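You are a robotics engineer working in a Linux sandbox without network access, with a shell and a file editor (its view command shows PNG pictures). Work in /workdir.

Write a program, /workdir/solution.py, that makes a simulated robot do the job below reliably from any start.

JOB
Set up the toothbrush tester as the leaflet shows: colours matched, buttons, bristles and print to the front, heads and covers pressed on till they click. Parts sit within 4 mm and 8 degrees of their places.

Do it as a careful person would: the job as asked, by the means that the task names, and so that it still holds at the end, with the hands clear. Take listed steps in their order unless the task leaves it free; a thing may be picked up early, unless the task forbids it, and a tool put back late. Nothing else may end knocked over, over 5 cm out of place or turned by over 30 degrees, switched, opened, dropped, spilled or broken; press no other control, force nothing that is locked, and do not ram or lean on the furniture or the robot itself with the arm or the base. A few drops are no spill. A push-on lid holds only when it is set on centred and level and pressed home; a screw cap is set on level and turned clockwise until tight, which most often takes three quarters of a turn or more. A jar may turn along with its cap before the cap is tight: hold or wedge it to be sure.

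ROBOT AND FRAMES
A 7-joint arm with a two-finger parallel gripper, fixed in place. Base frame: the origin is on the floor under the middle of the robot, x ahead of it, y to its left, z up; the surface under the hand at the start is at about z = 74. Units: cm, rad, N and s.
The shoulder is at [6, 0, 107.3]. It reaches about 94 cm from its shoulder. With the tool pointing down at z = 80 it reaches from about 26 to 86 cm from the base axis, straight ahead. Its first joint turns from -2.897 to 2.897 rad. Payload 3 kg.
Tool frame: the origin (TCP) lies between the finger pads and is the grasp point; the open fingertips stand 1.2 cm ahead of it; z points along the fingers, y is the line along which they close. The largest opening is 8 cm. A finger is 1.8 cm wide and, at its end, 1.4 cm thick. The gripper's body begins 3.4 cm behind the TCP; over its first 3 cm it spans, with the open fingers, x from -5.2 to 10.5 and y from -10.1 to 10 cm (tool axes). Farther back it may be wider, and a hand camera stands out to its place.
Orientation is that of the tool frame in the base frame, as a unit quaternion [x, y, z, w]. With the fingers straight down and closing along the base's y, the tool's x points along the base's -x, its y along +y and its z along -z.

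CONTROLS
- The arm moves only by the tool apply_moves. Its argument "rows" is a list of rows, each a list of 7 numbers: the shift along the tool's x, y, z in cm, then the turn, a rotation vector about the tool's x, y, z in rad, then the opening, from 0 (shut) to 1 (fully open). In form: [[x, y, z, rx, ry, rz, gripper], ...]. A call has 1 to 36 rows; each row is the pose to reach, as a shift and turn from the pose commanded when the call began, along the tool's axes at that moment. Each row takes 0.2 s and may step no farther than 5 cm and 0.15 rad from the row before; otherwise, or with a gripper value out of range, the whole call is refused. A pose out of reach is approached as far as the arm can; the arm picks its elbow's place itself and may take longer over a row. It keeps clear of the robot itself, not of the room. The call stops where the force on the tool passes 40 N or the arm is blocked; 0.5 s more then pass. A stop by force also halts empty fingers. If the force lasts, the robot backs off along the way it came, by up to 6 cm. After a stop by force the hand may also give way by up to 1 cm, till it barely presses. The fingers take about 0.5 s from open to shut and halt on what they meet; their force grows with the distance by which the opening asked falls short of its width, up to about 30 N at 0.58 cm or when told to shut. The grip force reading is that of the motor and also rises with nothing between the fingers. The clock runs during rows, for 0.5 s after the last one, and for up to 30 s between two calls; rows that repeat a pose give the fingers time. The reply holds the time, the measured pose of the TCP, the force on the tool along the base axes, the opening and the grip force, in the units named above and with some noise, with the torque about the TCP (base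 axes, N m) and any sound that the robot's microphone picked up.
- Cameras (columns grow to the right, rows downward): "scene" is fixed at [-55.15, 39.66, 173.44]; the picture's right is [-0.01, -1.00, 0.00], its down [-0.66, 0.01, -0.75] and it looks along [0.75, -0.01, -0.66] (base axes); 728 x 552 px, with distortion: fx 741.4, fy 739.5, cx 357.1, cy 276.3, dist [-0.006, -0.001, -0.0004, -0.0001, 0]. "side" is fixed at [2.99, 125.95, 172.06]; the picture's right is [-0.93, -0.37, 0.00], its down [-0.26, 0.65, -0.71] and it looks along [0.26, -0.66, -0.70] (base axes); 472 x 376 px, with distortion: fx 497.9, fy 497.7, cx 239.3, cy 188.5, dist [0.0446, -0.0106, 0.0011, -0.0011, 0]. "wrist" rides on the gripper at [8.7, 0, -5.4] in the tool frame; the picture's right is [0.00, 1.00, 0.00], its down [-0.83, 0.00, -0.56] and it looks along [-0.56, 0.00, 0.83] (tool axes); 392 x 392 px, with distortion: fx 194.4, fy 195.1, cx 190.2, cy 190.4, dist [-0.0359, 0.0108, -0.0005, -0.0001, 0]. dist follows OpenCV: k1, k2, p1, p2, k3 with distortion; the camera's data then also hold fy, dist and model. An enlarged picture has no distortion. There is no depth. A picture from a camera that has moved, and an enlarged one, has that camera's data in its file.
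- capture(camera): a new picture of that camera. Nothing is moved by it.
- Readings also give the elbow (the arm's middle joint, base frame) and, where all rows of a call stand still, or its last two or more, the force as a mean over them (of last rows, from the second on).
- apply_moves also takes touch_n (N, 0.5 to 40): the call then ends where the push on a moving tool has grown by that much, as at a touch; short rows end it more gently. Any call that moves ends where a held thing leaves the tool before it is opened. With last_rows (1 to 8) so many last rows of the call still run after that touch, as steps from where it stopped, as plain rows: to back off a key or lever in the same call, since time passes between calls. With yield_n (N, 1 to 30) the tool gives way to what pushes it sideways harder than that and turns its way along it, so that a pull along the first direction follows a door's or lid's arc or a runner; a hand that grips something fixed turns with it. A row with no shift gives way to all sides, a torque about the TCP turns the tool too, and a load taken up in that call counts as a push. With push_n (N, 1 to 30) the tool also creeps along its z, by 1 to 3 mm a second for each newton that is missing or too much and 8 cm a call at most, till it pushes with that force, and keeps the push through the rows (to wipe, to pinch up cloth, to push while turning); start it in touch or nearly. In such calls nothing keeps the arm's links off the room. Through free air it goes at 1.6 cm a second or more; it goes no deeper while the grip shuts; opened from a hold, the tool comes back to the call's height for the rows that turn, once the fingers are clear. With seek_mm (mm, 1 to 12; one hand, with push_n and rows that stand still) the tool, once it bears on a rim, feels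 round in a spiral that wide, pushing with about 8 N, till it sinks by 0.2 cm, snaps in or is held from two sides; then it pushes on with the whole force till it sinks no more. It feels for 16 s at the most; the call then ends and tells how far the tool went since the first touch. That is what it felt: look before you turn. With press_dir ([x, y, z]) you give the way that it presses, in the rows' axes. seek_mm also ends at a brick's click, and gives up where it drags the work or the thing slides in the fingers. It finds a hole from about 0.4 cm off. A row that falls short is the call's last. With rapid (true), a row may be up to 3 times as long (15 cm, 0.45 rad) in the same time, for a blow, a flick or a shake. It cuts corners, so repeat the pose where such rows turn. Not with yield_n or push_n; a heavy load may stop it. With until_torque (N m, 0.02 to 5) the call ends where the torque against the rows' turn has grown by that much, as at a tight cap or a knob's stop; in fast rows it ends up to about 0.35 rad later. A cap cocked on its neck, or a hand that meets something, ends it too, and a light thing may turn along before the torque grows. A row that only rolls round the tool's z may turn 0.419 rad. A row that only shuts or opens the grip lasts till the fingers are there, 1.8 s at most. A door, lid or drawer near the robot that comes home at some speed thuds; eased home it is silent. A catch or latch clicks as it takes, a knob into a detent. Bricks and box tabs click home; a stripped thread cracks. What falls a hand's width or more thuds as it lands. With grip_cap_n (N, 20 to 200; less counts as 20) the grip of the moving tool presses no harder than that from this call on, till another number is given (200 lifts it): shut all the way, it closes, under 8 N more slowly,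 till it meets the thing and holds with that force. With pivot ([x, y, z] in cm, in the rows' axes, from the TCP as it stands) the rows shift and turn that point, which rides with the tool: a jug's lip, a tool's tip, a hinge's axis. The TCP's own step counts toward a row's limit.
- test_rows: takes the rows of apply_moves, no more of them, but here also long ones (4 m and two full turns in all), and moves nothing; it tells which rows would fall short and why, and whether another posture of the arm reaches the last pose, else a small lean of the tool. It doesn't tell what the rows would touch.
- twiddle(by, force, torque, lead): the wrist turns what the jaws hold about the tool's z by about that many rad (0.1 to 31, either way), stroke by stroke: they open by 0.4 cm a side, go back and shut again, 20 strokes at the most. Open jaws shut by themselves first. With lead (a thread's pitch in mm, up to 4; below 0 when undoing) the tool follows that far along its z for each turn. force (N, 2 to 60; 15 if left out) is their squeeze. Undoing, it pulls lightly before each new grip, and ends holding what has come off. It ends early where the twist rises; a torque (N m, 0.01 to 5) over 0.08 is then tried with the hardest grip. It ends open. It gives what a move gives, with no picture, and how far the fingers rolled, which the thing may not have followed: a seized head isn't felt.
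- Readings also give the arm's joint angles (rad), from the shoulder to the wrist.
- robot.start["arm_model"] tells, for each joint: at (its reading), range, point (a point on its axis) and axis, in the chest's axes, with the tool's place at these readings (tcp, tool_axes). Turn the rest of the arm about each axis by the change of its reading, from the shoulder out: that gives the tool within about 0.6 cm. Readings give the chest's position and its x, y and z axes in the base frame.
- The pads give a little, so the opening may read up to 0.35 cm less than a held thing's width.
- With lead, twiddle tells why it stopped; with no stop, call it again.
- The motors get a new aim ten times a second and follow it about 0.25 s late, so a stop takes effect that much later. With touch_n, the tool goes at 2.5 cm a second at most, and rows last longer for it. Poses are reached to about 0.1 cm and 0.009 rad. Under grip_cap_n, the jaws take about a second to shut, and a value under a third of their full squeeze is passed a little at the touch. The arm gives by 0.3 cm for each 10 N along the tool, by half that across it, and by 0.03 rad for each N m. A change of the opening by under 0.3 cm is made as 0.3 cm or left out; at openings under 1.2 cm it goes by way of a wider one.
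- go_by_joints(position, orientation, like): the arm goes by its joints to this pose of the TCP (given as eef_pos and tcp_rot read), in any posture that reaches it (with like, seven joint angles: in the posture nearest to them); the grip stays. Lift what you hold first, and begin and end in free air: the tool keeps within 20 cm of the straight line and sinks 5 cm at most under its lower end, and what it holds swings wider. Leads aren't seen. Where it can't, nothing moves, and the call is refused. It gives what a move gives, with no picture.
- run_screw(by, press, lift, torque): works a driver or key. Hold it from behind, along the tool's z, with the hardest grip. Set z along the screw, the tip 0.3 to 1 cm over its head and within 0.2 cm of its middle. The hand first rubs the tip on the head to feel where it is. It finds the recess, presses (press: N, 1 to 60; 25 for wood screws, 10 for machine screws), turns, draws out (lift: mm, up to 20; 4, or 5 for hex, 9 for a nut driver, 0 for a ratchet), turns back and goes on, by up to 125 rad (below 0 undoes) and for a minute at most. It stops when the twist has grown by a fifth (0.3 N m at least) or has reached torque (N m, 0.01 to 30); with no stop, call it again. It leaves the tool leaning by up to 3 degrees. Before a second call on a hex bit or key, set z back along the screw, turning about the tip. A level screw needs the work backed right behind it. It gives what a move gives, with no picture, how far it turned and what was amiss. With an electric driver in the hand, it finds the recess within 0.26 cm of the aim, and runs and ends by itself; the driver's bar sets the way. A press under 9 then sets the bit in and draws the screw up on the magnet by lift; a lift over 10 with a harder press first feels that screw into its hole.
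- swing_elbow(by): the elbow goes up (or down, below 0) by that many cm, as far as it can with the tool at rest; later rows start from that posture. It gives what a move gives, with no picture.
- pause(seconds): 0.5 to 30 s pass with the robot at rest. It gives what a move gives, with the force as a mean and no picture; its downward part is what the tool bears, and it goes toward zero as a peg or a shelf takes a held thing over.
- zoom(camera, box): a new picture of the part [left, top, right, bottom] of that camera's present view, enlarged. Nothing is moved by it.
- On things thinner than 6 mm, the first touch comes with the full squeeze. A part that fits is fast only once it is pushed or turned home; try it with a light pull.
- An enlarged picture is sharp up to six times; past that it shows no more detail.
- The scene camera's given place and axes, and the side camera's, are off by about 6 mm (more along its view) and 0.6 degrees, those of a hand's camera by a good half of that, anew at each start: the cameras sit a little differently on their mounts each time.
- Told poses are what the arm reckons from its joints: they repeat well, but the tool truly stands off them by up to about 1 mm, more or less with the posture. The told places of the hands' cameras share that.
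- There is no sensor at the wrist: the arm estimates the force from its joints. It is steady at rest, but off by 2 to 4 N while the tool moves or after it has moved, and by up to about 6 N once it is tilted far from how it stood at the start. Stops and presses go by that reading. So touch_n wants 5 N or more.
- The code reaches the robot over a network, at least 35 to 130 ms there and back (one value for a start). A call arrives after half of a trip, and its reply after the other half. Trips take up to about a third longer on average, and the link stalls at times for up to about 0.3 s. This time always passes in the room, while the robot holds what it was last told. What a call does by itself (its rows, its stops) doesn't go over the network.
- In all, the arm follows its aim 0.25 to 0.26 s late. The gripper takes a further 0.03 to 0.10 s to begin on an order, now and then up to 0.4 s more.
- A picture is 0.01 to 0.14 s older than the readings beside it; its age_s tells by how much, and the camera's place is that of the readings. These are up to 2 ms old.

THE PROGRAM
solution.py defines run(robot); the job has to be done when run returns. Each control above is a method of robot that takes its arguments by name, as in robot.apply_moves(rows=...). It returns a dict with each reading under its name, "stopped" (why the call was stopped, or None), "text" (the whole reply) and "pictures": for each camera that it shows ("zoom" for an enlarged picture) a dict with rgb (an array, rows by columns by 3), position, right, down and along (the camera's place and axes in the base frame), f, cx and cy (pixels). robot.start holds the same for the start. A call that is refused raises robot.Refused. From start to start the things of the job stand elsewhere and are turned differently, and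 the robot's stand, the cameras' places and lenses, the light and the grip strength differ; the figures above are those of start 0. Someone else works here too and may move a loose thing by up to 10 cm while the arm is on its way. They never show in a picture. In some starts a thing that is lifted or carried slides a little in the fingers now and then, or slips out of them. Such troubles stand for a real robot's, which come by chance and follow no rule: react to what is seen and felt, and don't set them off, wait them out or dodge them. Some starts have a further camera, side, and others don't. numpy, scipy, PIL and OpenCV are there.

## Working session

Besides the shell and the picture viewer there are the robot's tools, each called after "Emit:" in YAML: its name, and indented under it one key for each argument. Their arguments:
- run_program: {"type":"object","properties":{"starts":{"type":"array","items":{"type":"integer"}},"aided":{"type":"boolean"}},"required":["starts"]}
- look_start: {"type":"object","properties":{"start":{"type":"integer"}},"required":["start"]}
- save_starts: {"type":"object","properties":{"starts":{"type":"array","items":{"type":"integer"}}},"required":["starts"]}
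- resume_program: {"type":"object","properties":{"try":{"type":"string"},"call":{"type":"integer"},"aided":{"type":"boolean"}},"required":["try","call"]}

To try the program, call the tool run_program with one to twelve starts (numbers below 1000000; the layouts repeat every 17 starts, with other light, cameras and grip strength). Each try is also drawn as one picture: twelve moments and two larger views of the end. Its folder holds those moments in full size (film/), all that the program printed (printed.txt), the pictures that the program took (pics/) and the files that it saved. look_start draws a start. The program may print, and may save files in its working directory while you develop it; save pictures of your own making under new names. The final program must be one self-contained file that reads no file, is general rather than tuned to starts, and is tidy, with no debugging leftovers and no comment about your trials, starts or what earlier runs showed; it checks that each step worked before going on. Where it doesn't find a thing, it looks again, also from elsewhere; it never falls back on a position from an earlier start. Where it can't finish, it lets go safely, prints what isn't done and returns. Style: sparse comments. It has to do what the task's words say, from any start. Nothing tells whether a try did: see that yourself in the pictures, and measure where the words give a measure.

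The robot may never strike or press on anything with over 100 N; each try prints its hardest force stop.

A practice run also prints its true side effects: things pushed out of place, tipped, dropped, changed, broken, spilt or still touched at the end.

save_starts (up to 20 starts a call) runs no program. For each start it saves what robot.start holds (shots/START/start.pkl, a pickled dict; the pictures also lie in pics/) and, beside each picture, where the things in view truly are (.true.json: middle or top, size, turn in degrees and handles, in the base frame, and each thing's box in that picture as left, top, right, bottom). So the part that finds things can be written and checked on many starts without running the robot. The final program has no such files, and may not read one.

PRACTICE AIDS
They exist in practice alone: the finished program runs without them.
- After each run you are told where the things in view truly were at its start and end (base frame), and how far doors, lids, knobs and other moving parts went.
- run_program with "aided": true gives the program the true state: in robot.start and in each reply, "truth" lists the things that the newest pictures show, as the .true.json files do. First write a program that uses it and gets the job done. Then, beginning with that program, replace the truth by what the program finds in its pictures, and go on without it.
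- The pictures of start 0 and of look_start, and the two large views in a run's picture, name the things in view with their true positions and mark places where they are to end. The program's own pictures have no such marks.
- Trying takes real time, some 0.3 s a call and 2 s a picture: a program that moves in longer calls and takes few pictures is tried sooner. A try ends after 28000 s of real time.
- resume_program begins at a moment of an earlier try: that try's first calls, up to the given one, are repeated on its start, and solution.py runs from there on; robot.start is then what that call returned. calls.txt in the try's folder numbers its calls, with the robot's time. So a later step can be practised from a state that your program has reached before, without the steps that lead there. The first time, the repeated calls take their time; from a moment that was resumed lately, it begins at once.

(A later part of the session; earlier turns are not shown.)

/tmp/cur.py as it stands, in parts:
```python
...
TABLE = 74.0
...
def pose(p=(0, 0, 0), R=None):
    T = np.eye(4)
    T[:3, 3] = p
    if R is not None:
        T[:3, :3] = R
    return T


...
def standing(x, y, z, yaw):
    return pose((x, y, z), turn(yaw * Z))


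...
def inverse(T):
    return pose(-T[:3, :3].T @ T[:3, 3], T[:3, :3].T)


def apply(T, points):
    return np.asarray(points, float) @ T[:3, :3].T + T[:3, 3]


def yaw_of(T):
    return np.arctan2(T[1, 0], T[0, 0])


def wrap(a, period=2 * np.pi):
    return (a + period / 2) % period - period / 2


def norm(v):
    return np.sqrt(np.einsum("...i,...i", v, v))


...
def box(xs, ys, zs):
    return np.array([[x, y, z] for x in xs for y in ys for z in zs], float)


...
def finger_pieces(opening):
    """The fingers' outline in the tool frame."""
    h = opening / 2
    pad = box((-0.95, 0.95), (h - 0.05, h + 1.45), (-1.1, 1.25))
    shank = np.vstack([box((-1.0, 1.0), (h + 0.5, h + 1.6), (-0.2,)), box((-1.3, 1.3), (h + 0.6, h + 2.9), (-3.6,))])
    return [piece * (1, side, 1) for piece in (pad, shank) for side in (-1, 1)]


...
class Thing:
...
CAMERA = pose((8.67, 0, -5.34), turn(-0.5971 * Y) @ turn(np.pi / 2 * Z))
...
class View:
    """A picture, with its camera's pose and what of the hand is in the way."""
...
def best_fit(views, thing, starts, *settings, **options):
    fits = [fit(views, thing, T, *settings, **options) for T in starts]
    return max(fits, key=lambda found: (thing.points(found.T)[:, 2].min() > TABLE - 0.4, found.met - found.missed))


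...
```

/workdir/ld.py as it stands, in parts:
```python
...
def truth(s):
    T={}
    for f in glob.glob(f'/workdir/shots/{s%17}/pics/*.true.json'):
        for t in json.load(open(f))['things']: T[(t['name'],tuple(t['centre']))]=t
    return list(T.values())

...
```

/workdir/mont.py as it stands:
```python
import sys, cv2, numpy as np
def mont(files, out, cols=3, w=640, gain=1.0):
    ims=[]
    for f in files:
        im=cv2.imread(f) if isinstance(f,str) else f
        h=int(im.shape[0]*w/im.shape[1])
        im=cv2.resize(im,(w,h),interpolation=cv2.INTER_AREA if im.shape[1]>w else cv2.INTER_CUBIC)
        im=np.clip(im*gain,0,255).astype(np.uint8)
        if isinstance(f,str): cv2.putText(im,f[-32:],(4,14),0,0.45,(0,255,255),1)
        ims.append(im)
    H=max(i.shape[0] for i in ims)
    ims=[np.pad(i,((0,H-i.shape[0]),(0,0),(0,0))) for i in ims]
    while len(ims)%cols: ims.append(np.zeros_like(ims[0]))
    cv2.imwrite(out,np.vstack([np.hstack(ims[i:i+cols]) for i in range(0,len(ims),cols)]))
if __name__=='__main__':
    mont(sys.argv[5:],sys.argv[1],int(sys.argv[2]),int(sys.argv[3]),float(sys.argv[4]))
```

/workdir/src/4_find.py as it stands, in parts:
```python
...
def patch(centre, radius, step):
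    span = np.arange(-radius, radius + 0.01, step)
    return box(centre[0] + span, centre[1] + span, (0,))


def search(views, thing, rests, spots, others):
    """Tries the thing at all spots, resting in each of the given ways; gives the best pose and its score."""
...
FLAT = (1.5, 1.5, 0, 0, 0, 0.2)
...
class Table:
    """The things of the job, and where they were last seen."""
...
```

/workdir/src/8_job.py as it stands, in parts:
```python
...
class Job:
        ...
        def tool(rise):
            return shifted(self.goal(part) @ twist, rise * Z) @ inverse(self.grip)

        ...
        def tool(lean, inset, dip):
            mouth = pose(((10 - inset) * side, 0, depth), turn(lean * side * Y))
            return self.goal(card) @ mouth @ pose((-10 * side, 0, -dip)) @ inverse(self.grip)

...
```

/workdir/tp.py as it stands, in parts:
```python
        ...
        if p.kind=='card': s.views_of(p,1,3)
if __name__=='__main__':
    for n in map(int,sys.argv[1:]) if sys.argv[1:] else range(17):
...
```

Emit:
run_program:
  starts: [1027,1028,1029,1030,1031,1032,1033,1034,1035,1036]
  aided: false

```text
start 1027: the program ran to its end; ended at 88 s after 63 calls; force stops 0; side effects: none; picture: runs/052_start1027/film.png
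truly, at the start (base frame, cm): brush cradle middle [20.8, 55.2, 75.6], turned -33.0 degrees; teal toothbrush handle middle [27.6, 74.1, 82.0], turned -48.0 degrees; brush cradle middle [42.9, 61.6, 75.6], turned -116.0 degrees; pink toothbrush handle middle [31.8, 69.4, 82.0], turned -48.0 degrees; brush cradle middle [26.4, 35.1, 75.6], turned -98.0 degrees; black toothbrush handle middle [23.5, 78.7, 82.0], turned -48.0 degrees; back card middle [69.8, 32.0, 81.4], turned -26.0 degrees; teal brush head middle [59.4, 23.3, 78.7], turned -49.0 degrees; teal head cover middle [42.0, 19.6, 75.0], turned -16.0 degrees; pink brush head middle [52.2, 31.6, 78.7], turned -49.0 degrees; pink head cover middle [66.4, 18.5, 75.0], turned -57.0 degrees; black brush head middle [55.8, 27.5, 78.7], turned -49.0 degrees; black head cover middle [45.4, 27.1, 75.0], turned -65.0 degrees; tester plinth middle [40.0, 47.0, 75.5], turned -45.0 degrees; head holder middle [55.9, 27.5, 75.3], turned -49.0 degrees; poster holder middle [69.8, 32.0, 75.3], turned -26.0 degrees
truly, at the end (base frame, cm): brush cradle middle [20.8, 55.2, 75.6], turned -33.0 degrees; teal toothbrush handle middle [27.6, 74.1, 82.0], turned -48.0 degrees; brush cradle middle [42.9, 61.6, 75.6], turned -116.0 degrees; pink toothbrush handle middle [31.8, 69.4, 82.0], turned -48.0 degrees; brush cradle middle [26.4, 35.1, 75.6], turned -98.0 degrees; black toothbrush handle middle [23.5, 78.7, 82.0], turned -48.0 degrees; back card middle [69.8, 32.0, 81.4], turned -26.0 degrees; teal brush head middle [59.4, 23.3, 78.7], turned -49.0 degrees; teal head cover middle [42.0, 19.6, 75.0], turned -16.0 degrees; pink brush head middle [52.2, 31.6, 78.7], turned -49.0 degrees; pink head cover middle [66.4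, 18.5, 75.0], turned -57.0 degrees; black brush head middle [55.8, 27.5, 78.7], turned -49.0 degrees; black head cover middle [45.4, 27.1, 75.0], turned -65.0 degrees; head holder middle [55.9, 27.5, 75.3], turned -49.0 degrees; poster holder middle [69.8, 32.0, 75.3], turned -26.0 degrees
the plinth was lost from sight
the plinth was lost from sight
the plinth was lost from sight
not done: cradle, cradle, cradle, teal handle, pink handle, black handle, teal head, pink head, black head, teal cover, pink cover, black cover, card

start 1028: the program ran to its end; ended at 1057 s after 598 calls; force stops 0; side effects: none; picture: runs/052_start1028/film.png
truly, at the start (base frame, cm): brush cradle middle [28.8, 40.4, 75.6], turned -111.0 degrees; teal toothbrush handle middle [22.8, 66.7, 82.0], turned -24.0 degrees; brush cradle middle [7.1, 66.7, 75.6], turned 52.0 degrees; pink toothbrush handle middle [28.5, 64.2, 82.0], turned -24.0 degrees; brush cradle middle [33.3, 83.9, 75.6], turned -123.0 degrees; black toothbrush handle middle [17.1, 69.2, 82.0], turned -24.0 degrees; back card middle [67.2, 30.0, 81.4], turned -63.0 degrees; teal brush head middle [57.5, 22.8, 78.7], turned -37.0 degrees; teal head cover middle [40.6, 19.5, 75.0], turned -27.0 degrees; pink brush head middle [48.7, 29.5, 78.7], turned -37.0 degrees; pink head cover middle [46.5, 12.7, 75.0], turned -163.0 degrees; black brush head middle [53.1, 26.1, 78.7], turned -37.0 degrees; black head cover middle [43.9, 24.6, 75.0], turned -67.0 degrees; tester plinth middle [40.0, 47.0, 75.5], turned -45.0 degrees; handle holder middle [22.8, 66.7, 75.7], turned -24.0 degrees
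truly, at the end (base frame, cm): brush cradle middle [33.6, 51.7, 77.9], turned -45.0 degrees; teal toothbrush handle middle [33.6, 51.8, 85.9], turned -45.0 degrees; brush cradle middle [44.6, 40.7, 77.9], turned -45.0 degrees; pink toothbrush handle middle [39.1, 46.2, 85.9], turned -45.0 degrees; brush cradle middle [39.1, 46.2, 77.9], turned -45.0 degrees; black toothbrush handle middle [44.7, 40.7, 85.9], turned -45.0 degrees; back card middle [43.3, 50.3, 82.2], turned -45.0 degrees; teal brush head middle [33.5, 51.7, 95.0], turned -45.0 degrees; teal head cover middle [33.3, 51.6, 97.6], turned 45.0 degrees; pink brush head middle [39.0, 46.1, 95.0], turned -45.0 degrees; pink head cover middle [38.9, 45.9, 97.6], turned -135.0 degrees; black brush head middle [44.6, 40.6, 95.0], turned -45.0 degrees; black head cover middle [44.4, 40.5, 97.6], turned -45.0 degrees; head holder middle [53.1, 26.2, 75.3], turned -37.0 degrees; poster holder middle [67.2, 30.0, 75.3], turned -63.0 degrees
the teal cover slipped out
the tester is set up

start 1029: the program ran to its end; ended at 769 s after 453 calls; force stops 0; side effects: none; picture: runs/052_start1029/film.png
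truly, at the start (base frame, cm): brush cradle middle [58.2, 2.1, 75.6], turned -127.0 degrees; teal toothbrush handle middle [52.7, -15.4, 82.0], turned -119.0 degrees; brush cradle middle [36.6, -14.7, 75.6], turned 108.0 degrees; pink toothbrush handle middle [49.7, -20.9, 82.0], turned -119.0 degrees; brush cradle middle [64.8, -29.3, 75.6], turned 52.0 degrees; black toothbrush handle middle [55.7, -10.0, 82.0], turned -119.0 degrees; back card middle [31.5, -63.3, 81.4], turned -137.0 degrees; teal brush head middle [15.5, -61.4, 78.7], turned -126.0 degrees; teal head cover middle [18.0, -36.9, 75.0], turned -104.0 degrees; pink brush head middle [22.0, -52.5, 78.7], turned -126.0 degrees; pink head cover middle [15.4, -47.5, 75.0], turned 25.0 degrees; black brush head middle [18.7, -57.0, 78.7], turned -126.0 degrees; black head cover middle [18.6, -28.4, 75.0], turned -13.0 degrees; handle holder middle [52.7, -15.4, 75.7], turned -119.0 degrees; tester plinth middle [36.4, -36.4, 75.5], turned -135.0 degrees
truly, at the end (base frame, cm): brush cradle middle [30.1, -41.1, 77.9], turned -135.0 degrees; teal toothbrush handle middle [41.1, -30.2, 85.9], turned -135.0 degrees; brush cradle middle [35.6, -35.6, 77.9], turned 45.0 degrees; pink toothbrush handle middle [35.6, -35.6, 85.9], turned -135.0 degrees; brush cradle middle [41.1, -30.1, 77.9], turned -135.0 degrees; black toothbrush handle middle [30.1, -41.1, 85.9], turned -135.0 degrees; back card middle [39.8, -39.9, 82.2], turned -135.0 degrees; teal brush head middle [41.0, -30.1, 95.0], turned -135.0 degrees; teal head cover middle [40.9, -29.9, 97.6], turned -134.0 degrees; pink brush head middle [35.5, -35.5, 95.0], turned -133.0 degrees; pink head cover middle [35.4, -35.4, 97.6], turned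 -43.0 degrees; black brush head middle [30.0, -41.0, 95.0], turned -135.0 degrees; black head cover middle [29.9, -40.8, 97.6], turned 45.0 degrees; head holder middle [18.8, -57.0, 75.3], turned -126.0 degrees; poster holder middle [31.5, -63.3, 75.3], turned -137.0 degrees
the tester is set up

start 1030: the program ran to its end; ended at 694 s after 410 calls; force stops 0; side effects: none; picture: runs/052_start1030/film.png
truly, at the start (base frame, cm): brush cradle middle [11.2, 62.0, 75.6], turned -68.0 degrees; teal toothbrush handle middle [17.5, 72.3, 82.0], turned -39.0 degrees; brush cradle middle [-3.7, 70.5, 75.6], turned 47.0 degrees; pink toothbrush handle middle [22.3, 68.4, 82.0], turned -39.0 degrees; brush cradle middle [20.1, 47.1, 75.6], turned 154.0 degrees; black toothbrush handle middle [12.6, 76.2, 82.0], turned -39.0 degrees; back card middle [61.7, 38.8, 81.4], turned -45.0 degrees; teal brush head middle [57.2, 27.9, 78.7], turned -42.0 degrees; teal head cover middle [43.0, 31.5, 75.0], turned -55.0 degrees; pink brush head middle [49.0, 35.2, 78.7], turned -42.0 degrees; pink head cover middle [51.3, 18.6, 75.0], turned -13.0 degrees; black brush head middle [53.1, 31.5, 78.7], turned -42.0 degrees; black head cover middle [38.3, 28.4, 75.0], turned 107.0 degrees; tester plinth middle [36.4, 50.6, 75.5], turned -45.0 degrees; head holder middle [53.2, 31.6, 75.3], turned -42.0 degrees; poster holder middle [61.7, 38.8, 75.3], turned -45.0 degrees
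truly, at the end (base frame, cm): brush cradle middle [35.6, 49.8, 77.9], turned -45.0 degrees; teal toothbrush handle middle [30.0, 55.3, 85.9], turned -45.0 degrees; brush cradle middle [41.1, 44.2, 77.9], turned -45.0 degrees; pink toothbrush handle middle [35.6, 49.8, 85.9], turned -45.0 degrees; brush cradle middle [30.1, 55.3, 77.9], turned 135.0 degrees; black toothbrush handle middle [41.1, 44.2, 85.9], turned -45.0 degrees; back card middle [39.5, 53.6, 82.2], turned -45.0 degrees; teal brush head middle [30.0, 55.2, 95.0], turned -45.0 degrees; teal head cover middle [29.8, 55.1, 97.6], turned 45.0 degrees; pink brush head middle [35.5, 49.7, 95.0], turned -46.0 degrees; pink head cover middle [35.4, 49.6, 97.6], turned -45.0 degrees; black brush head middle [41.0, 44.1, 95.0], turned -44.0 degrees; black head cover middle [40.8, 44.0, 97.6], turned 136.0 degrees; head holder middle [53.1, 31.6, 75.3], turned -42.0 degrees; poster holder middle [61.7, 38.7, 75.3], turned -45.0 degrees
the tester is set up

start 1031: the program ran to its end; ended at 714 s after 424 calls; force stops 0; side effects: none; picture: runs/052_start1031/film.png
truly, at the start (base frame, cm): brush cradle middle [4.9, 63.4, 75.6], turned -144.0 degrees; teal toothbrush handle middle [28.7, 66.2, 82.0], turned -15.0 degrees; brush cradle middle [35.9, 25.1, 75.6], turned 38.0 degrees; pink toothbrush handle middle [34.7, 64.6, 82.0], turned -15.0 degrees; brush cradle middle [16.1, 58.5, 75.6], turned 137.0 degrees; black toothbrush handle middle [22.7, 67.7, 82.0], turned -15.0 degrees; back card middle [70.7, 28.4, 81.4], turned -41.0 degrees; teal brush head middle [64.4, 14.6, 78.7], turned -53.0 degrees; teal head cover middle [51.3, 12.9, 75.0], turned -109.0 degrees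; pink brush head middle [57.8, 23.4, 78.7], turned -53.0 degrees; pink head cover middle [54.9, 6.8, 75.0], turned -59.0 degrees; black brush head middle [61.1, 19.0, 78.7], turned -53.0 degrees; black head cover middle [50.8, 26.8, 75.0], turned -77.0 degrees; tester plinth middle [40.0, 40.0, 75.5], turned -45.0 degrees; handle holder middle [28.7, 66.2, 75.7], turned -15.0 degrees; leaflet middle [63.5, 64.2, 87.3], turned -33.0 degrees
truly, at the end (base frame, cm): brush cradle middle [44.6, 33.6, 77.9], turned 135.0 degrees; teal toothbrush handle middle [33.7, 44.6, 85.9], turned -45.0 degrees; brush cradle middle [39.1, 39.1, 77.9], turned 135.0 degrees; pink toothbrush handle middle [39.0, 39.1, 85.9], turned -45.0 degrees; brush cradle middle [33.6, 44.6, 77.9], turned 135.0 degrees; black toothbrush handle middle [44.6, 33.7, 85.9], turned -45.0 degrees; back card middle [43.1, 43.0, 82.2], turned -45.0 degrees; teal brush head middle [33.6, 44.5, 95.0], turned -44.0 degrees; teal head cover middle [33.5, 44.4, 97.6], turned -44.0 degrees; pink brush head middle [39.0, 39.1, 95.0], turned -45.0 degrees; pink head cover middle [38.8, 38.9, 97.6], turned -45.0 degrees; black brush head middle [44.5, 33.6, 95.0], turned -45.0 degrees; black head cover middle [44.4, 33.5, 97.6], turned 45.0 degrees; head holder middle [61.2, 19.1, 75.3], turned -53.0 degrees; poster holder middle [70.7, 28.3, 75.3], turned -41.0 degrees
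the tester is set up

start 1032: the program ran to its end; ended at 701 s after 434 calls; force stops 0; side effects: none; picture: runs/052_start1032/film.png
truly, at the start (base frame, cm): brush cradle middle [8.6, 60.2, 75.6], turned -11.0 degrees; teal toothbrush handle middle [24.8, 52.4, 82.0], turned -34.0 degrees; brush cradle middle [22.6, 41.5, 75.6], turned -147.0 degrees; pink toothbrush handle middle [30.0, 48.9, 82.0], turned -34.0 degrees; brush cradle middle [33.7, 22.7, 75.6], turned 13.0 degrees; black toothbrush handle middle [19.7, 55.8, 82.0], turned -34.0 degrees; back card middle [72.0, 18.5, 81.4], turned -33.0 degrees; teal brush head middle [64.4, 7.9, 78.7], turned -56.0 degrees; teal head cover middle [53.4, 5.5, 75.0], turned -33.0 degrees; pink brush head middle [58.3, 17.0, 78.7], turned -56.0 degrees; pink head cover middle [45.2, 10.1, 75.0], turned -9.0 degrees; black brush head middle [61.4, 12.5, 78.7], turned -56.0 degrees; black head cover middle [52.4, 22.3, 75.0], turned -22.0 degrees; tester plinth middle [43.5, 36.4, 75.5], turned -45.0 degrees; head holder middle [61.4, 12.5, 75.3], turned -56.0 degrees; handle holder middle [24.8, 52.4, 75.7], turned -34.0 degrees
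truly, at the end (base frame, cm): brush cradle middle [48.1, 30.0, 77.9], turned -45.0 degrees; teal toothbrush handle middle [37.1, 41.0, 85.9], turned -45.0 degrees; brush cradle middle [42.6, 35.6, 77.9], turned 135.0 degrees; pink toothbrush handle middle [42.6, 35.6, 85.9], turned -45.0 degrees; brush cradle middle [37.1, 41.1, 77.9], turned 135.0 degrees; black toothbrush handle middle [48.1, 30.0, 85.9], turned -45.0 degrees; back card middle [46.7, 39.6, 82.2], turned -45.0 degrees; teal brush head middle [37.0, 41.0, 95.0], turned -44.0 degrees; teal head cover middle [36.9, 40.8, 97.6], turned 46.0 degrees; pink brush head middle [42.6, 35.5, 95.0], turned -46.0 degrees; pink head cover middle [42.4, 35.4, 97.6], turned 44.0 degrees; black brush head middle [48.0, 29.9, 95.0], turned -45.0 degrees; black head cover middle [47.9, 29.8, 97.6], turned 134.0 degrees; head holder middle [61.5, 12.5, 75.3], turned -56.0 degrees; poster holder middle [72.0, 18.5, 75.3], turned -33.0 degrees
the tester is set up

start 1033: the program ran to its end; ended at 706 s after 429 calls; force stops 0; side effects: none; picture: runs/052_start1033/film.png
truly, at the start (base frame, cm): brush cradle middle [18.6, 55.3, 75.6], turned -180.0 degrees; teal toothbrush handle middle [41.3, 63.8, 82.0], turned -45.0 degrees; brush cradle middle [18.3, 65.6, 75.6], turned -47.0 degrees; pink toothbrush handle middle [45.7, 59.4, 82.0], turned -45.0 degrees; brush cradle middle [56.9, 53.8, 75.6], turned -109.0 degrees; black toothbrush handle middle [36.9, 68.2, 82.0], turned -45.0 degrees; back card middle [81.7, 27.2, 81.4], turned -73.0 degrees; teal brush head middle [72.4, 16.7, 78.7], turned -49.0 degrees; teal head cover middle [54.0, 12.2, 75.0], turned -79.0 degrees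; pink brush head middle [65.1, 25.0, 78.7], turned -49.0 degrees; pink head cover middle [64.2, 2.7, 75.0], turned -16.0 degrees; black brush head middle [68.7, 20.9, 78.7], turned -49.0 degrees; black head cover middle [56.2, 24.3, 75.0], turned -25.0 degrees; tester plinth middle [54.1, 40.0, 75.5], turned -45.0 degrees
truly, at the end (base frame, cm): brush cradle middle [58.8, 33.6, 77.9], turned 135.0 degrees; teal toothbrush handle middle [47.8, 44.6, 85.9], turned -45.0 degrees; brush cradle middle [53.3, 39.2, 77.9], turned 135.0 degrees; pink toothbrush handle middle [53.3, 39.1, 85.9], turned -45.0 degrees; brush cradle middle [47.8, 44.6, 77.9], turned 135.0 degrees; black toothbrush handle middle [58.8, 33.7, 85.9], turned -45.0 degrees; back card middle [57.5, 43.4, 82.2], turned -45.0 degrees; teal brush head middle [47.7, 44.5, 95.0], turned -45.0 degrees; teal head cover middle [47.6, 44.4, 97.6], turned -45.0 degrees; pink brush head middle [53.2, 39.1, 95.0], turned -46.0 degrees; pink head cover middle [53.1, 38.9, 97.6], turned -45.0 degrees; black brush head middle [58.7, 33.6, 95.0], turned -45.0 degrees; black head cover middle [58.5, 33.5, 97.6], turned -45.0 degrees; head holder middle [68.8, 20.9, 75.3], turned -49.0 degrees; poster holder middle [79.2, 26.5, 75.3], turned -74.0 degrees
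the tester is set up

start 1034: the program ran to its end; ended at 748 s after 468 calls; force stops 0; side effects: none; picture: runs/052_start1034/film.png
truly, at the start (base frame, cm): brush cradle middle [38.2, -11.8, 75.6], turned -19.0 degrees; teal toothbrush handle middle [48.2, -26.5, 82.0], turned -171.0 degrees; brush cradle middle [40.2, -50.4, 75.6], turned -151.0 degrees; pink toothbrush handle middle [42.1, -27.4, 82.0], turned -171.0 degrees; brush cradle middle [48.3, -45.6, 75.6], turned -121.0 degrees; black toothbrush handle middle [54.3, -25.5, 82.0], turned -171.0 degrees; back card middle [16.1, -66.5, 81.4], turned -126.0 degrees; teal brush head middle [1.8, -60.2, 78.7], turned -150.0 degrees; teal head cover middle [-0.2, -51.4, 75.0], turned -169.0 degrees; pink brush head middle [11.3, -54.8, 78.7], turned -150.0 degrees; pink head cover middle [-1.3, -67.2, 75.0], turned -145.0 degrees; black brush head middle [6.6, -57.5, 78.7], turned -150.0 degrees; black head cover middle [10.3, -37.7, 75.0], turned -126.0 degrees; tester plinth middle [29.4, -43.5, 75.5], turned -135.0 degrees; handle holder middle [48.2, -26.5, 75.7], turned -171.0 degrees; head holder middle [6.6, -57.6, 75.3], turned -150.0 degrees
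truly, at the end (base frame, cm): brush cradle middle [23.0, -48.2, 77.9], turned -135.0 degrees; teal toothbrush handle middle [34.1, -37.1, 85.9], turned -135.0 degrees; brush cradle middle [28.5, -42.7, 77.9], turned 45.0 degrees; pink toothbrush handle middle [28.5, -42.7, 85.9], turned -135.0 degrees; brush cradle middle [34.0, -37.2, 77.9], turned -135.0 degrees; black toothbrush handle middle [23.0, -48.2, 85.9], turned -135.0 degrees; back card middle [32.7, -46.9, 82.2], turned -135.0 degrees; teal brush head middle [34.0, -37.1, 95.0], turned -135.0 degrees; teal head cover middle [33.8, -36.9, 97.6], turned -135.0 degrees; pink brush head middle [28.5, -42.6, 95.0], turned -135.0 degrees; pink head cover middle [28.3, -42.5, 97.6], turned -135.0 degrees; black brush head middle [23.0, -48.1, 95.0], turned -135.0 degrees; black head cover middle [22.8, -48.0, 97.6], turned -45.0 degrees; head holder middle [6.6, -57.6, 75.3], turned -150.0 degrees; poster holder middle [16.1, -66.5, 75.3], turned -126.0 degrees
the pink cover is not where it seemed to be
the tester is set up

start 1035: the program ran to its end; ended at 734 s after 447 calls; force stops 1, the hardest at 45 N; side effects: none; picture: runs/052_start1035/film.png
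truly, at the start (base frame, cm): brush cradle middle [19.3, 59.6, 75.6], turned -54.0 degrees; teal toothbrush handle middle [28.8, 66.9, 82.0], turned -40.0 degrees; brush cradle middle [38.4, 69.6, 75.6], turned 24.0 degrees; pink toothbrush handle middle [33.6, 63.0, 82.0], turned -40.0 degrees; brush cradle middle [26.1, 48.5, 75.6], turned 124.0 degrees; black toothbrush handle middle [24.1, 70.9, 82.0], turned -40.0 degrees; back card middle [73.9, 28.1, 81.4], turned -54.0 degrees; teal brush head middle [66.6, 22.0, 78.7], turned -42.0 degrees; teal head cover middle [53.1, 18.6, 75.0], turned 141.0 degrees; pink brush head middle [58.4, 29.3, 78.7], turned -42.0 degrees; pink head cover middle [70.6, 17.6, 75.0], turned -30.0 degrees; black brush head middle [62.5, 25.7, 78.7], turned -42.0 degrees; black head cover middle [48.3, 19.5, 75.0], turned -69.0 degrees; handle holder middle [28.8, 66.9, 75.7], turned -40.0 degrees
truly, at the end (base frame, cm): brush cradle middle [51.7, 40.7, 77.9], turned -45.0 degrees; teal toothbrush handle middle [40.6, 51.7, 85.9], turned -45.0 degrees; brush cradle middle [40.6, 51.7, 77.9], turned -45.0 degrees; pink toothbrush handle middle [46.2, 46.2, 85.9], turned -45.0 degrees; brush cradle middle [46.2, 46.2, 77.9], turned 135.0 degrees; black toothbrush handle middle [51.7, 40.7, 85.9], turned -45.0 degrees; back card middle [50.5, 50.4, 82.2], turned -45.0 degrees; teal brush head middle [40.5, 51.7, 95.0], turned -45.0 degrees; teal head cover middle [40.4, 51.5, 97.6], turned -135.0 degrees; pink brush head middle [46.1, 46.1, 95.0], turned -45.0 degrees; pink head cover middle [46.0, 46.0, 97.6], turned -46.0 degrees; black brush head middle [51.6, 40.6, 95.0], turned -44.0 degrees; black head cover middle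 [51.5, 40.5, 97.6], turned -44.0 degrees; head holder middle [62.5, 25.7, 75.3], turned -42.0 degrees; poster holder middle [73.9, 28.1, 75.3], turned -54.0 degrees
the tester is set up

start 1036: the program ran to its end; ended at 751 s after 446 calls; force stops 0; side effects: none; picture: runs/052_start1036/film.png
truly, at the start (base frame, cm): brush cradle middle [21.7, 56.9, 75.6], turned -37.0 degrees; teal toothbrush handle middle [32.5, 61.2, 82.0], turned -39.0 degrees; brush cradle middle [57.8, 52.1, 75.6], turned 178.0 degrees; pink toothbrush handle middle [37.4, 57.3, 82.0], turned -39.0 degrees; brush cradle middle [37.6, 35.4, 75.6], turned 85.0 degrees; black toothbrush handle middle [27.7, 65.0, 82.0], turned -39.0 degrees; back card middle [78.0, 35.0, 81.4], turned -42.0 degrees; teal brush head middle [72.3, 17.0, 78.7], turned -28.0 degrees; teal head cover middle [53.8, 24.7, 75.0], turned -90.0 degrees; pink brush head middle [62.7, 22.2, 78.7], turned -28.0 degrees; pink head cover middle [62.0, 12.6, 75.0], turned -71.0 degrees; black brush head middle [67.5, 19.6, 78.7], turned -28.0 degrees; black head cover middle [43.2, 24.8, 75.0], turned -18.0 degrees
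truly, at the end (base frame, cm): brush cradle middle [55.2, 37.2, 77.9], turned -45.0 degrees; teal toothbrush handle middle [44.2, 48.2, 85.9], turned -45.0 degrees; brush cradle middle [49.7, 42.7, 77.9], turned 135.0 degrees; pink toothbrush handle middle [49.8, 42.7, 85.9], turned -45.0 degrees; brush cradle middle [44.2, 48.2, 77.9], turned 135.0 degrees; black toothbrush handle middle [55.2, 37.2, 85.9], turned -45.0 degrees; back card middle [53.9, 47.0, 82.2], turned -45.0 degrees; teal brush head middle [44.1, 48.2, 95.0], turned -45.0 degrees; teal head cover middle [44.0, 48.0, 97.6], turned -135.0 degrees; pink brush head middle [49.7, 42.6, 95.0], turned -45.0 degrees; pink head cover middle [49.5, 42.5, 97.6], turned -134.0 degrees; black brush head middle [55.1, 37.2, 95.0], turned -45.0 degrees; black head cover middle [55.0, 37.0, 97.6], turned 45.0 degrees; head holder middle [67.6, 19.7, 75.3], turned -29.0 degrees; poster holder middle [78.0, 35.0, 75.3], turned -42.0 degrees
the fingers did not get round the teal cover
the tester is set up
```

```bash
cd /workdir; cat > /tmp/m.py <<'E'
import glob,cv2,numpy as np,sys
d=sys.argv[1]; a,b=int(sys.argv[2]),int(sys.argv[3])
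calls=[l.split() for l in open(d+'/calls.txt')]
z=[int(c[0]) for c in calls if c[-1] in('zoom',)]
p=sorted(glob.glob(d+'/pics/*_zoom.png'))
sel=[(c,f) for c,f in zip(z,p) if a<=c<=b]
ims=[]
for c,f in sel:
    im=cv2.resize(cv2.imread(f),(400,400)); cv2.putText(im,f'{c} {f[-12:-9]}',(4,18),0,0.6,(0,255,255),2); ims.append(im)
while len(ims)%4: ims.append(ims[0]*0)
cv2.imwrite('v/m.png',np.vstack([np.hstack(ims[i:i+4]) for i in range(0,len(ims),4)]))
print(len(sel))
E
python /tmp/m.py runs/052_start1027 0 30; ls runs/052_start1027/pics; cat runs/052_start1027/pics/*zoom.json | head -30
```

```text
8
000_scene.json
000_scene.png
000_side.json
000_side.png
000_wrist.json
000_wrist.png
001_wrist.json
001_wrist.png
006_zoom.json
006_zoom.png
011_zoom.json
011_zoom.png
014_zoom.json
014_zoom.png
017_zoom.json
017_zoom.png
022_zoom.json
022_zoom.png
025_zoom.json
025_zoom.png
030_zoom.json
030_zoom.png
035_zoom.json
035_zoom.png
039_zoom.json
039_zoom.png
041_zoom.json
041_zoom.png
046_zoom.json
046_zoom.png
050_zoom.json
050_zoom.png
055_zoom.json
055_zoom.png
060_zoom.json
060_zoom.png
064_zoom.json
064_zoom.png
066_zoom.json
066_zoom.png
071_zoom.json
071_zoom.png
075_zoom.json
075_zoom.png
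{"position": [37.02, 25.59, 118.61], "right": [-0.5669, 0.8237, 0.0007], "down": [0.7658, 0.5267, 0.3687], "along": [0.3033, 0.2095, -0.9296], "f": 189.0, "cx": 190.1, "cy": 190.0, "age_s": 0.037}{"position": [7.27, 64.73, 116.49], "right": [-0.7003, 0.7139, -0.0011], "down": [0.6581, 0.6462, 0.3864], "along": [0.2765, 0.2698, -0.9224], "f": 189.0, "cx": 190.1, "cy": 190.0, "age_s": 0.043}{"position": [23.06, 49.46, 114.59], "right": [-0.7003, 0.7138, -0.0001], "down": [0.6583, 0.6458, 0.3867], "along": [0.2762, 0.2707, -0.9222], "f": 189.0, "cx": 190.1, "cy": 190.0, "age_s": 0.016}{"position": [33.72, 40.2, 122.31], "right": [-0.7054, 0.7089, 0.0007], "down": [0.3971, 0.3944, 0.8287], "along": [0.5871, 0.5848, -0.5597], "f": 189.0, "cx": 190.1, "cy": 190.0, "age_s": 0.017}{"position": [39.99, 32.31, 114.55], "right": [-0.7031, 0.7111, -0.0016], "down": [0.6555, 0.6491, 0.386], "along": [0.2755, 0.2704, -0.9225], "f": 189.0, "cx": 190.1, "cy": 190.0, "age_s": 0.049}{"position": [53.72, 17.81, 116.49], "right": [-0.7031, 0.7111, -0.0011], "down": [0.6557, 0.6488, 0.386], "along": [0.2751, 0.2707, -0.9225], "f": 189.0, "cx": 190.1, "cy": 190.0, "age_s": 0.037}{"position": [36.96, 25.66, 118.61], "right": [-0.5654, 0.8247, -0.0037], "down": [0.7659, 0.5267, 0.3688], "along": [0.3061, 0.2057, -0.9295], "f": 189.0, "cx": 190.1, "cy": 190.0, "age_s": 0.039}{"position": [7.27, 64.71, 116.53], "right": [-0.7031, 0.7111, -0.0001], "down": [0.6562, 0.6488, 0.3853], "along": [0.2742, 0.2708, -0.9227], "f": 189.0, "cx": 190.1, "cy": 190.0, "age_s": 0.045}{"position": [23.07, 49.39, 114.54], "right": [-0.703, 0.7112, 0.0004], "down": [0.6563, 0.6486, 0.3854], "along": [0.2738, 0.2712, -0.9228], "f": 189.0, "cx": 190.1, "cy": 190.0, "age_s": 0.018}{"position": [33.72, 40.12, 122.28],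 "right": [-0.7058, 0.7084, -0.0002], "down": [0.3955, 0.3943, 0.8295], "along": [0.5877, 0.5854, -0.5584], "f": 189.0, "cx": 190.1, "cy": 190.0, "age_s": 0.029}{"position": [40.01, 32.33, 114.5], "right": [-0.7042, 0.71, -0.0032], "down": [0.653, 0.6494, 0.3895], "along": [0.2786, 0.2722, -0.921], "f": 189.0, "cx": 190.1, "cy": 190.0, "age_s": 0.031}{"position": [53.74, 17.83, 116.55], "right": [-0.7043, 0.71, -0.0018], "down": [0.6556, 0.6512, 0.3822], "along": [0.2725, 0.268, -0.9241], "f": 189.0, "cx": 190.1, "cy": 190.0, "age_s": 0.019}{"position": [37.0, 25.61, 118.63], "right": [-0.5672, 0.8235, -0.0037], "down": [0.7646, 0.5283, 0.369], "along": [0.3058, 0.2066, -0.9294], "f": 189.0, "cx": 190.1, "cy": 190.0, "age_s": 0.035}{"position": [7.26, 64.71, 116.54], "right": [-0.703, 0.7112, -0.0013], "down": [0.6564, 0.6496, 0.3834], "along": [0.2736, 0.2686, -0.9236], "f": 189.0, "cx": 190.1, "cy": 190.0, "age_s": 0.017}{"position": [23.09, 49.44, 114.62], "right": [-0.7031, 0.7111, -0.0006], "down": [0.6567, 0.6497, 0.383], "along": [0.2727, 0.2689, -0.9238], "f": 189.0, "cx": 190.1, "cy": 190.0, "age_s": 0.034}{"position": [33.67, 40.24, 122.39], "right": [-0.7057, 0.7085, -0.0034], "down": [0.3967, 0.399, 0.8268], "along": [0.587, 0.5821, -0.5626], "f": 189.0, "cx": 190.1, "cy": 190.0, "age_s": 0.025}{"position": [40.03, 32.36, 114.53], "right": [-0.7053, 0.7089, -0.0009], "down": [0.6536, 0.6507, 0.3863], "along": [0.2745, 0.2719, -0.9224], "f": 189.0, "cx": 190.1, "cy": 190.0, "age_s": 0.037}{"position": [53.8, 17.84, 116.52], "right": [-0.7051, 0.7091, -0.0007], "down": [0.6539, 0.6505, 0.3863], "along": [0.2745, 0.2718, -0.9224], "f": 189.0, "cx": 190.1, "cy": 190.0, "age_s": 0.025}
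```

View /workdir/v/m.png

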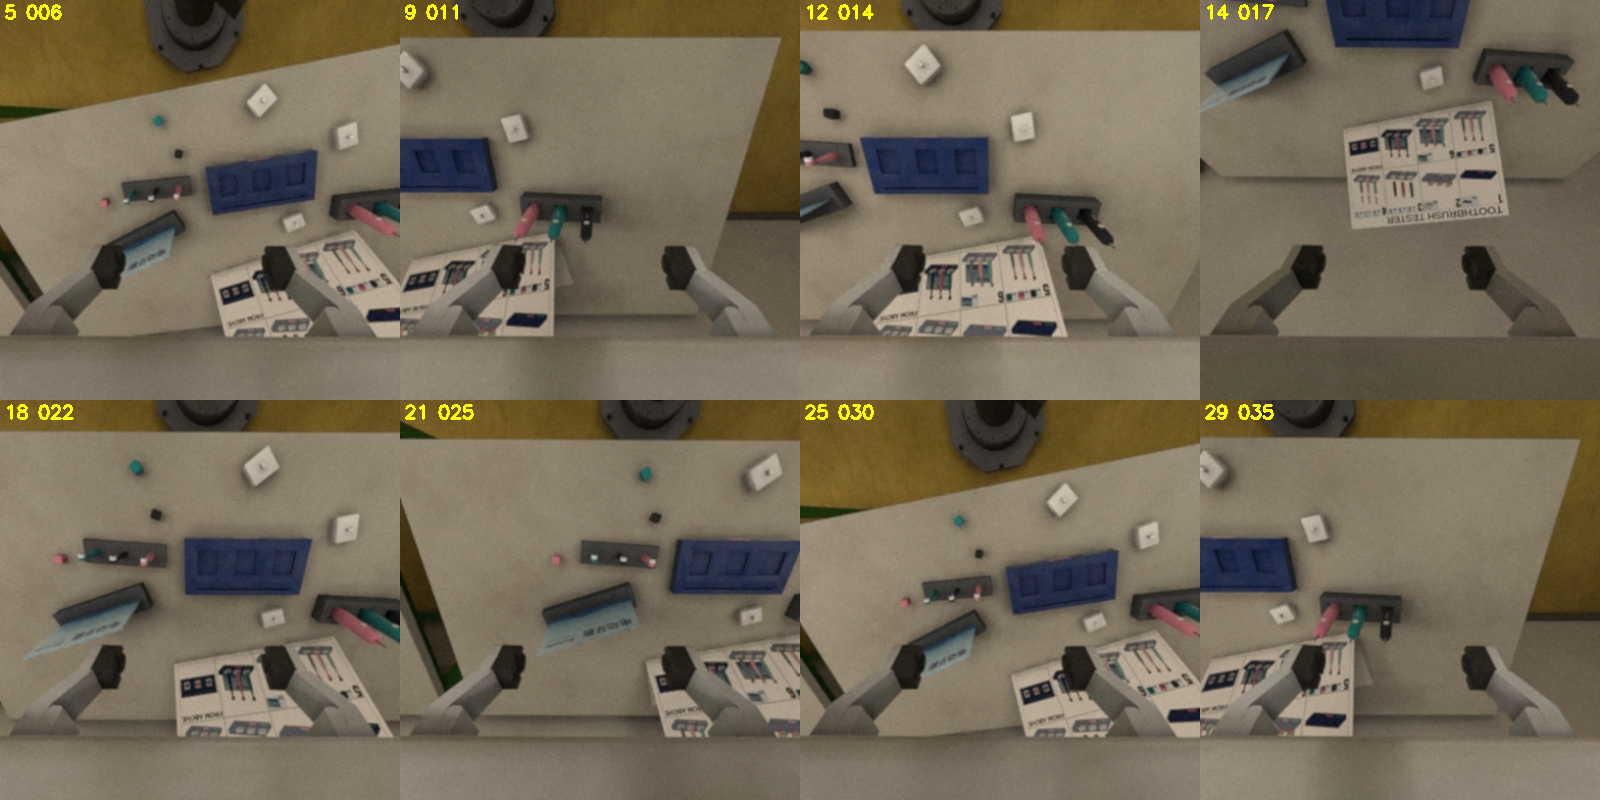

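```bash
cd /workdir && cat ld.py; cat > tw.py <<'E'
# python tw.py RUNDIR... : replays the first plinth search from the saved pictures of any try
from ld import *
import sys,glob,json
def load(f,mount=CAMERA):
    p=json.load(open(f[:-3]+'json')); p['rgb']=cv2.imread(f)[...,::-1]
    cam=pose(p['position'],Rotation.from_matrix(np.stack([p['right'],p['down'],p['along']],1)).as_matrix()); tool=cam@inverse(CAMERA)
    v=View(p,tool@mount,[apply(tool,q) for q in [box((-3,2.0),(-10,10),(-5,-3.4))]+finger_pieces(8)]); v.tool=tool; return v
if __name__=='__main__':
  for d in sys.argv[1:]:
    V=[load(f) for f in sorted(glob.glob(d+'/pics/*_zoom.png'))[:6]]
    t=Table(); P=t.plinth; out=[]
    for vs,c,r in ((V[:1],None,45),(V[1:6],1,20)):
        if c is None:
            a=vs[0].camera; c=a[:3,3]+a[:3,2]*(TABLE-a[2,3])/a[2,2]
        else: c=T0[:3,3]
        yaws=np.arctan2(c[1],c[0])-np.pi/2+wrap(np.arange(22)*np.pi/22,np.pi)
        T,sc=search(vs,P,[standing(0,0,TABLE,y) for y in yaws],patch(c,r,1.0),[])
        f=best_fit(vs,P,[T],FLAT,3,[]); T0=f.T
        out.append(f'score {sc:.2f} share {f.share:.2f} {f.T[:2,3].round(1)} {np.degrees(yaw_of(f.T)):.1f}')
    print(d[5:],*out,sep=' | ',flush=True)
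E
python tw.py runs/052_start10* runs/045_start10*
```

```text
import glob, pickle, json
exec(''.join(open(f).read() for f in sorted(glob.glob('/workdir/'+__import__('os').environ.get('SRC','src')+'/[1-8]*.py'))))
from mont import mont
np.set_printoptions(precision=3,suppress=True,linewidth=200)
def mkview(p,tool,cam,opening=8):
    v=View(p,cam,[apply(tool,q) for q in finger_pieces(opening)+[box((-3, 2.0), (-10, 10), (-5, -3.4))]]); v.tool=tool; return v
def load(d):
    out,T,mount=pickle.load(open(d+'/log.pkl','rb'))
    return [(n,mkview(p,tool,cam)) for n,p,tool,cam in out],T,mount
def bgr(v,gain=1.4): return np.clip(v.rgb[:,:,::-1]*gain,0,255).astype(np.uint8).copy()
def truth(s):
    T={}
    for f in glob.glob(f'/workdir/shots/{s%17}/pics/*.true.json'):
        for t in json.load(open(f))['things']: T[(t['name'],tuple(t['centre']))]=t
    return list(T.values())

import os
KIND={'brush cradle':('cradle','white'),'back card':('card','sky'),'tester plinth':('plinth','blue'),'leaflet':('leaflet','white')}
def tthings(tr):
    out=[]
    for t in tr:
        n=t['name']; w=n.split()
        kind,ink=KIND.get(n) or ((n,'grey') if 'holder' in n else (w[-1],w[0]))
        T=standing(*t['centre'][:2],t['foot_top_z'][0],np.radians(t['yaw']))
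        if kind=='head': T=T@pose((0,0.09,0))
        if kind=='leaflet': T=T@pose((0,-9.65,0))
        if not any(o.kind==kind and o.ink==ink and norm(o.T[:3,3]-T[:3,3])<0.5 for o in out): out.append(Thing(kind,ink,T))
    return out
def runtruth(d):
    s=int(d.split('start')[-1]); tr=truth(s)
    if os.path.exists(d+'/truth.pkl'): tr=pickle.load(open(d+'/truth.pkl','rb'))+tr
    return tthings(tr)
RUNS=['runs/009_start8']+[f'runs/010_start{s}' for s in (1,3,6,9,11,12,13,14)]
def overlay(im,v,th,T=None,col=(0,255,255),k=1):
    T=th.T if T is None else T
    for p,n,ink in outline(v,th,T,step=3):
        for q in v.project(apply(T,p)): cv2.circle(im,(int((q[0]+.5)*k),int((q[1]+.5)*k)),0,col,-1)

def load2(d):
    V,F,mount=pickle.load(open(d+'/log.pkl','rb')); out=[]
    for i,p in enumerate(V):
        v=mkview(p,p['tool'],p['tool']@mount,p['opening']); v.truth=p['truth']; v.at=p['at']; v.id=i; v.call=p['call']; v.opening=p['opening']; out.append(v)
    return out,F,mount
def others_of(f): return [Thing(k,i,T) for k,i,T in f['others']]
def show(v,th,T,others=(),k=1,crop=False,gain=1.3,reach=2.5):
    im=bgr(v,gain); sc=in_front(v,th,T,others); p,n,found,clear=matches(v,th,T,reach,sc); px=v.project(apply(T,p)); o=np.zeros(2)
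    if crop:
        q=v.project(th.points(T)); c=(q.min(0)+q.max(0))/2; h=int(np.ptp(q,axis=0).max()/2+8); o=(c-h).astype(int)
        im=cv2.warpAffine(im,np.float32([[1,0,-o[0]],[0,1,-o[1]]]),(2*h,2*h)); k=392/(2*h)
    im=cv2.resize(im,None,fx=k,fy=k,interpolation=cv2.INTER_CUBIC); s=v.scale(th.middle(T))
    for q,f,nn,c in zip(px,found,n,clear):
        ok=c>.3 and abs((f-q)@nn)<1+.012*s
        cv2.circle(im,tuple(((q-o+.5)*k).astype(int)),1,(0,255,255) if ok else (0,0,255),-1)
    cv2.putText(im,f'v{v.id}',(3,12),0,.4,(0,255,0),1)
    return im
def lastfit(F,vid,kind=None):
    c=[f for f in F if f['views']==[vid] and kind in (None,f['kind'])]; return max(c,key=lambda f:f['share'])
def heldview(v):
    v.blind=v.draw([apply(v.tool,box((-3, 2.0), (-10, 10), (-5, -3.4)))],grow=2+int(v.f/150)); return v
def fingers(v): return Thing("fingers", "grey", v.at, shape=Shape([(p, None) for p in finger_pieces(v.opening)]))
def vtruth(V,kind,ink=None):
    for v in V:
        for k,i,t in v.truth:
            if k==kind and ink in (None,i): return tthings([t])[0]
052_start1027 | score 0.90 share 0.57 [40.  46.4] -45.5 | score 0.86 share 0.44 [39.8 46.8] -45.5
052_start1028 | score 1.00 share 0.94 [40.  46.6] -44.8 | score 0.94 share 0.81 [39.8 46.6] -45.1
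052_start1029 | score 0.78 share 0.95 [ 36.9 -35.8] -135.7 | score 0.97 share 0.60 [ 36.6 -36.7] -134.8
052_start1030 | score 1.00 share 0.78 [36.7 50.7] -44.9 | score 0.97 share 0.61 [36.7 50.9] -45.0
052_start1031 | score 1.00 share 0.66 [39.7 39.7] -45.1 | score 0.96 share 0.59 [39.7 39.9] -44.9
052_start1032 | score 0.94 share 0.74 [43.3 36.1] -44.8 | score 0.93 share 0.57 [43.3 36.4] -44.9
052_start1033 | score 1.00 share 0.83 [53.4 39.4] -45.0 | score 0.96 share 0.80 [53.6 39.5] -45.0
052_start1034 | score 1.00 share 0.99 [ 29.5 -43.3] -135.1 | score 0.94 share 0.85 [ 29.4 -43.4] -135.0
052_start1035 | score 0.80 share 0.80 [47.2 47.2] -44.9 | score 0.95 share 0.88 [47.1 47.2] -45.1
052_start1036 | score 0.76 share 0.62 [49.2 46.1] -44.7 | score 0.94 share 0.68 [51.3 43.4] -45.0
045_start1017 | score 1.00 share 0.86 [ 29.2 -43.7] -134.9 | score 0.93 share 0.86 [ 29.3 -43.8] -135.0
045_start1018 | score 0.67 share 0.29 [55.3 47.4] -116.4 | score 0.87 share 0.88 [46.4 46.8] -44.8
045_start1019 | score 1.00 share 0.91 [50.2 43.4] -45.0 | score 0.92 share 0.73 [50.5 43.4] -44.6
045_start1020 | score 0.99 share 0.85 [40.  39.8] -45.2 | score 0.96 share 0.84 [40.  39.9] -45.1
045_start1021 | score 0.95 share 0.91 [39.4 46.8] -44.5 | score 0.95 share 0.77 [39.5 46.9] -44.8
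045_start1022 | score 0.99 share 0.70 [40.2 33.1] -44.9 | score 0.90 share 0.58 [39.7 33.5] -44.8
045_start1023 | score 0.66 share 0.38 [ 25.3 -11.9] -138.6 | score 0.33 share 0.34 [ 12.2 -25.6] -163.3
045_start1024 | score 0.64 share 0.32 [ 25.6 -11.7] -136.6 | score 0.29 share 0.31 [ 12.  -25.4] -174.3
045_start1025 | score 0.69 share 0.33 [26.1 -5.7] -128.8 | score 0.28 share 0.32 [ 16.8 -22.1] -160.3
045_start1026 | score 1.00 share 0.88 [40.1 46.5] -44.9 | score 0.93 share 0.89 [39.7 46.6] -45.1
```

```bash
cd /workdir && cat > tw2.py <<'E'
from tw import *
def one(vs,c,r,P):
    yaws=np.arctan2(c[1],c[0])-np.pi/2+wrap(np.arange(22)*np.pi/22,np.pi)
    T,sc=search(vs,P,[standing(0,0,TABLE,y) for y in yaws],patch(c,r,1.0),[])
    if T is None: return 0,0,None
    f=best_fit(vs,P,[T],FLAT,3,[]); return sc,f.share,f.T
out=[]; seen=set()
for d in sys.argv[2:]:
    s=int(d.split('start')[-1]); fs=sorted(glob.glob(d+'/pics/*_zoom.png'))
    if s in seen or len(fs)<12: continue
    seen.add(s); P=Thing('plinth','blue'); tr=[t for t in truth(s) if t['name']=='tester plinth']
    if not tr: continue
    true=np.array(tr[0]['centre'][:2]); V=[load(f) for f in fs[:10]]
    for i,v in enumerate(V[:5]):
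        a=v.camera; c=a[:3,3]+a[:3,2]*(TABLE-a[2,3])/a[2,2]
        sc,sh,T=one([v],c,45,P); out.append((s,1,sc,sh,99 if T is None else norm(T[:2,3]-true)))
        if sc>0.33 and sh>0.45:
            vs=[w for w in V[i+1:i+6] if w.f<220]
            sc,sh,T=one(vs,T[:3,3],20,P); out.append((s,5,sc,sh,99 if T is None else norm(T[:2,3]-true))); break
pickle.dump(out,open(sys.argv[1],'wb'))
E
export OMP_NUM_THREADS=1 OPENBLAS_NUM_THREADS=1
A=$(ls -d runs/03[0-6]_* runs/02[4-9]_*); B=$(ls -d runs/03[7-9]_* runs/040_* runs/04[45]_* runs/05[12]_* runs/02[0-3]_*)
(timeout 560 python tw2.py /tmp/a.pkl $A > /tmp/a.txt 2>&1 & timeout 560 python tw2.py /tmp/b.pkl $B > /tmp/b.txt 2>&1; wait); tail -3 /tmp/a.txt /tmp/b.txt
python - <<'E'
import pickle,numpy as np
o=np.array(pickle.load(open('/tmp/a.pkl','rb'))+pickle.load(open('/tmp/b.pkl','rb')))
np.set_printoptions(precision=2,suppress=True)
print(len(set(o[:,0])),'starts')
for n in (1,5):
    t=o[(o[:,1]==n)&(o[:,4]<4)]; f=o[(o[:,1]==n)&(o[:,4]>=4)]
    print(n,'true',len(t)); print(t[np.argsort(t[:,3])][:8]); print('lowest sum',t[np.argsort(t[:,2]+t[:,3])][:3]); print('false',len(f)); print(f[np.argsort(-f[:,2]-f[:,3])][:8])
E
grep -h "^  calibrate" runs/0[2-5]*/out.txt | awk '{print $2}' | sort -n | tail -8 | tr '\n' ' '
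```

```text
118 starts
1 true 121
[[ 170.      1.      0.76    0.56    2.48]
 [ 418.      1.      0.96    0.6     0.53]
 [ 225.      1.      0.99    0.64    0.49]
 [1031.      1.      1.      0.66    0.43]
 [ 249.      1.      0.97    0.68    0.99]
 [1022.      1.      0.99    0.7     0.33]
 [ 331.      1.      0.92    0.71    0.72]
 [1006.      1.      0.97    0.72    0.1 ]]
lowest sum [[ 170.      1.      0.76    0.56    2.48]
 [ 418.      1.      0.96    0.6     0.53]
 [1035.      1.      0.8     0.8     0.23]]
false 35
[[ 175.      1.      0.69    0.43   54.97]
 [ 402.      1.      0.73    0.37   51.72]
 [ 422.      1.      0.7     0.4    64.69]
 [ 252.      1.      0.66    0.43  134.47]
 [ 207.      1.      0.71    0.36   26.15]
 [ 207.      1.      0.74    0.32   59.82]
 [1023.      1.      0.71    0.35   66.7 ]
 [ 340.      1.      0.71    0.34   59.87]]
5 true 121
[[418.     5.     0.93   0.46   0.29]
 [351.     5.     0.93   0.51   0.26]
 [419.     5.     0.96   0.51   0.34]
 [250.     5.     0.93   0.53   0.25]
 [225.     5.     0.9    0.54   0.14]
 [251.     5.     0.95   0.54   0.51]
 [351.     5.     0.93   0.54   0.24]
 [406.     5.     0.96   0.55   0.33]]
lowest sum [[418.     5.     0.93   0.46   0.29]
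 [225.     5.     0.9    0.54   0.14]
 [351.     5.     0.93   0.51   0.26]]
false 0
[]
0.30 0.30 0.30 0.30 0.31 0.32 0.33 0.35 tail: option used in invalid context -- 3
```

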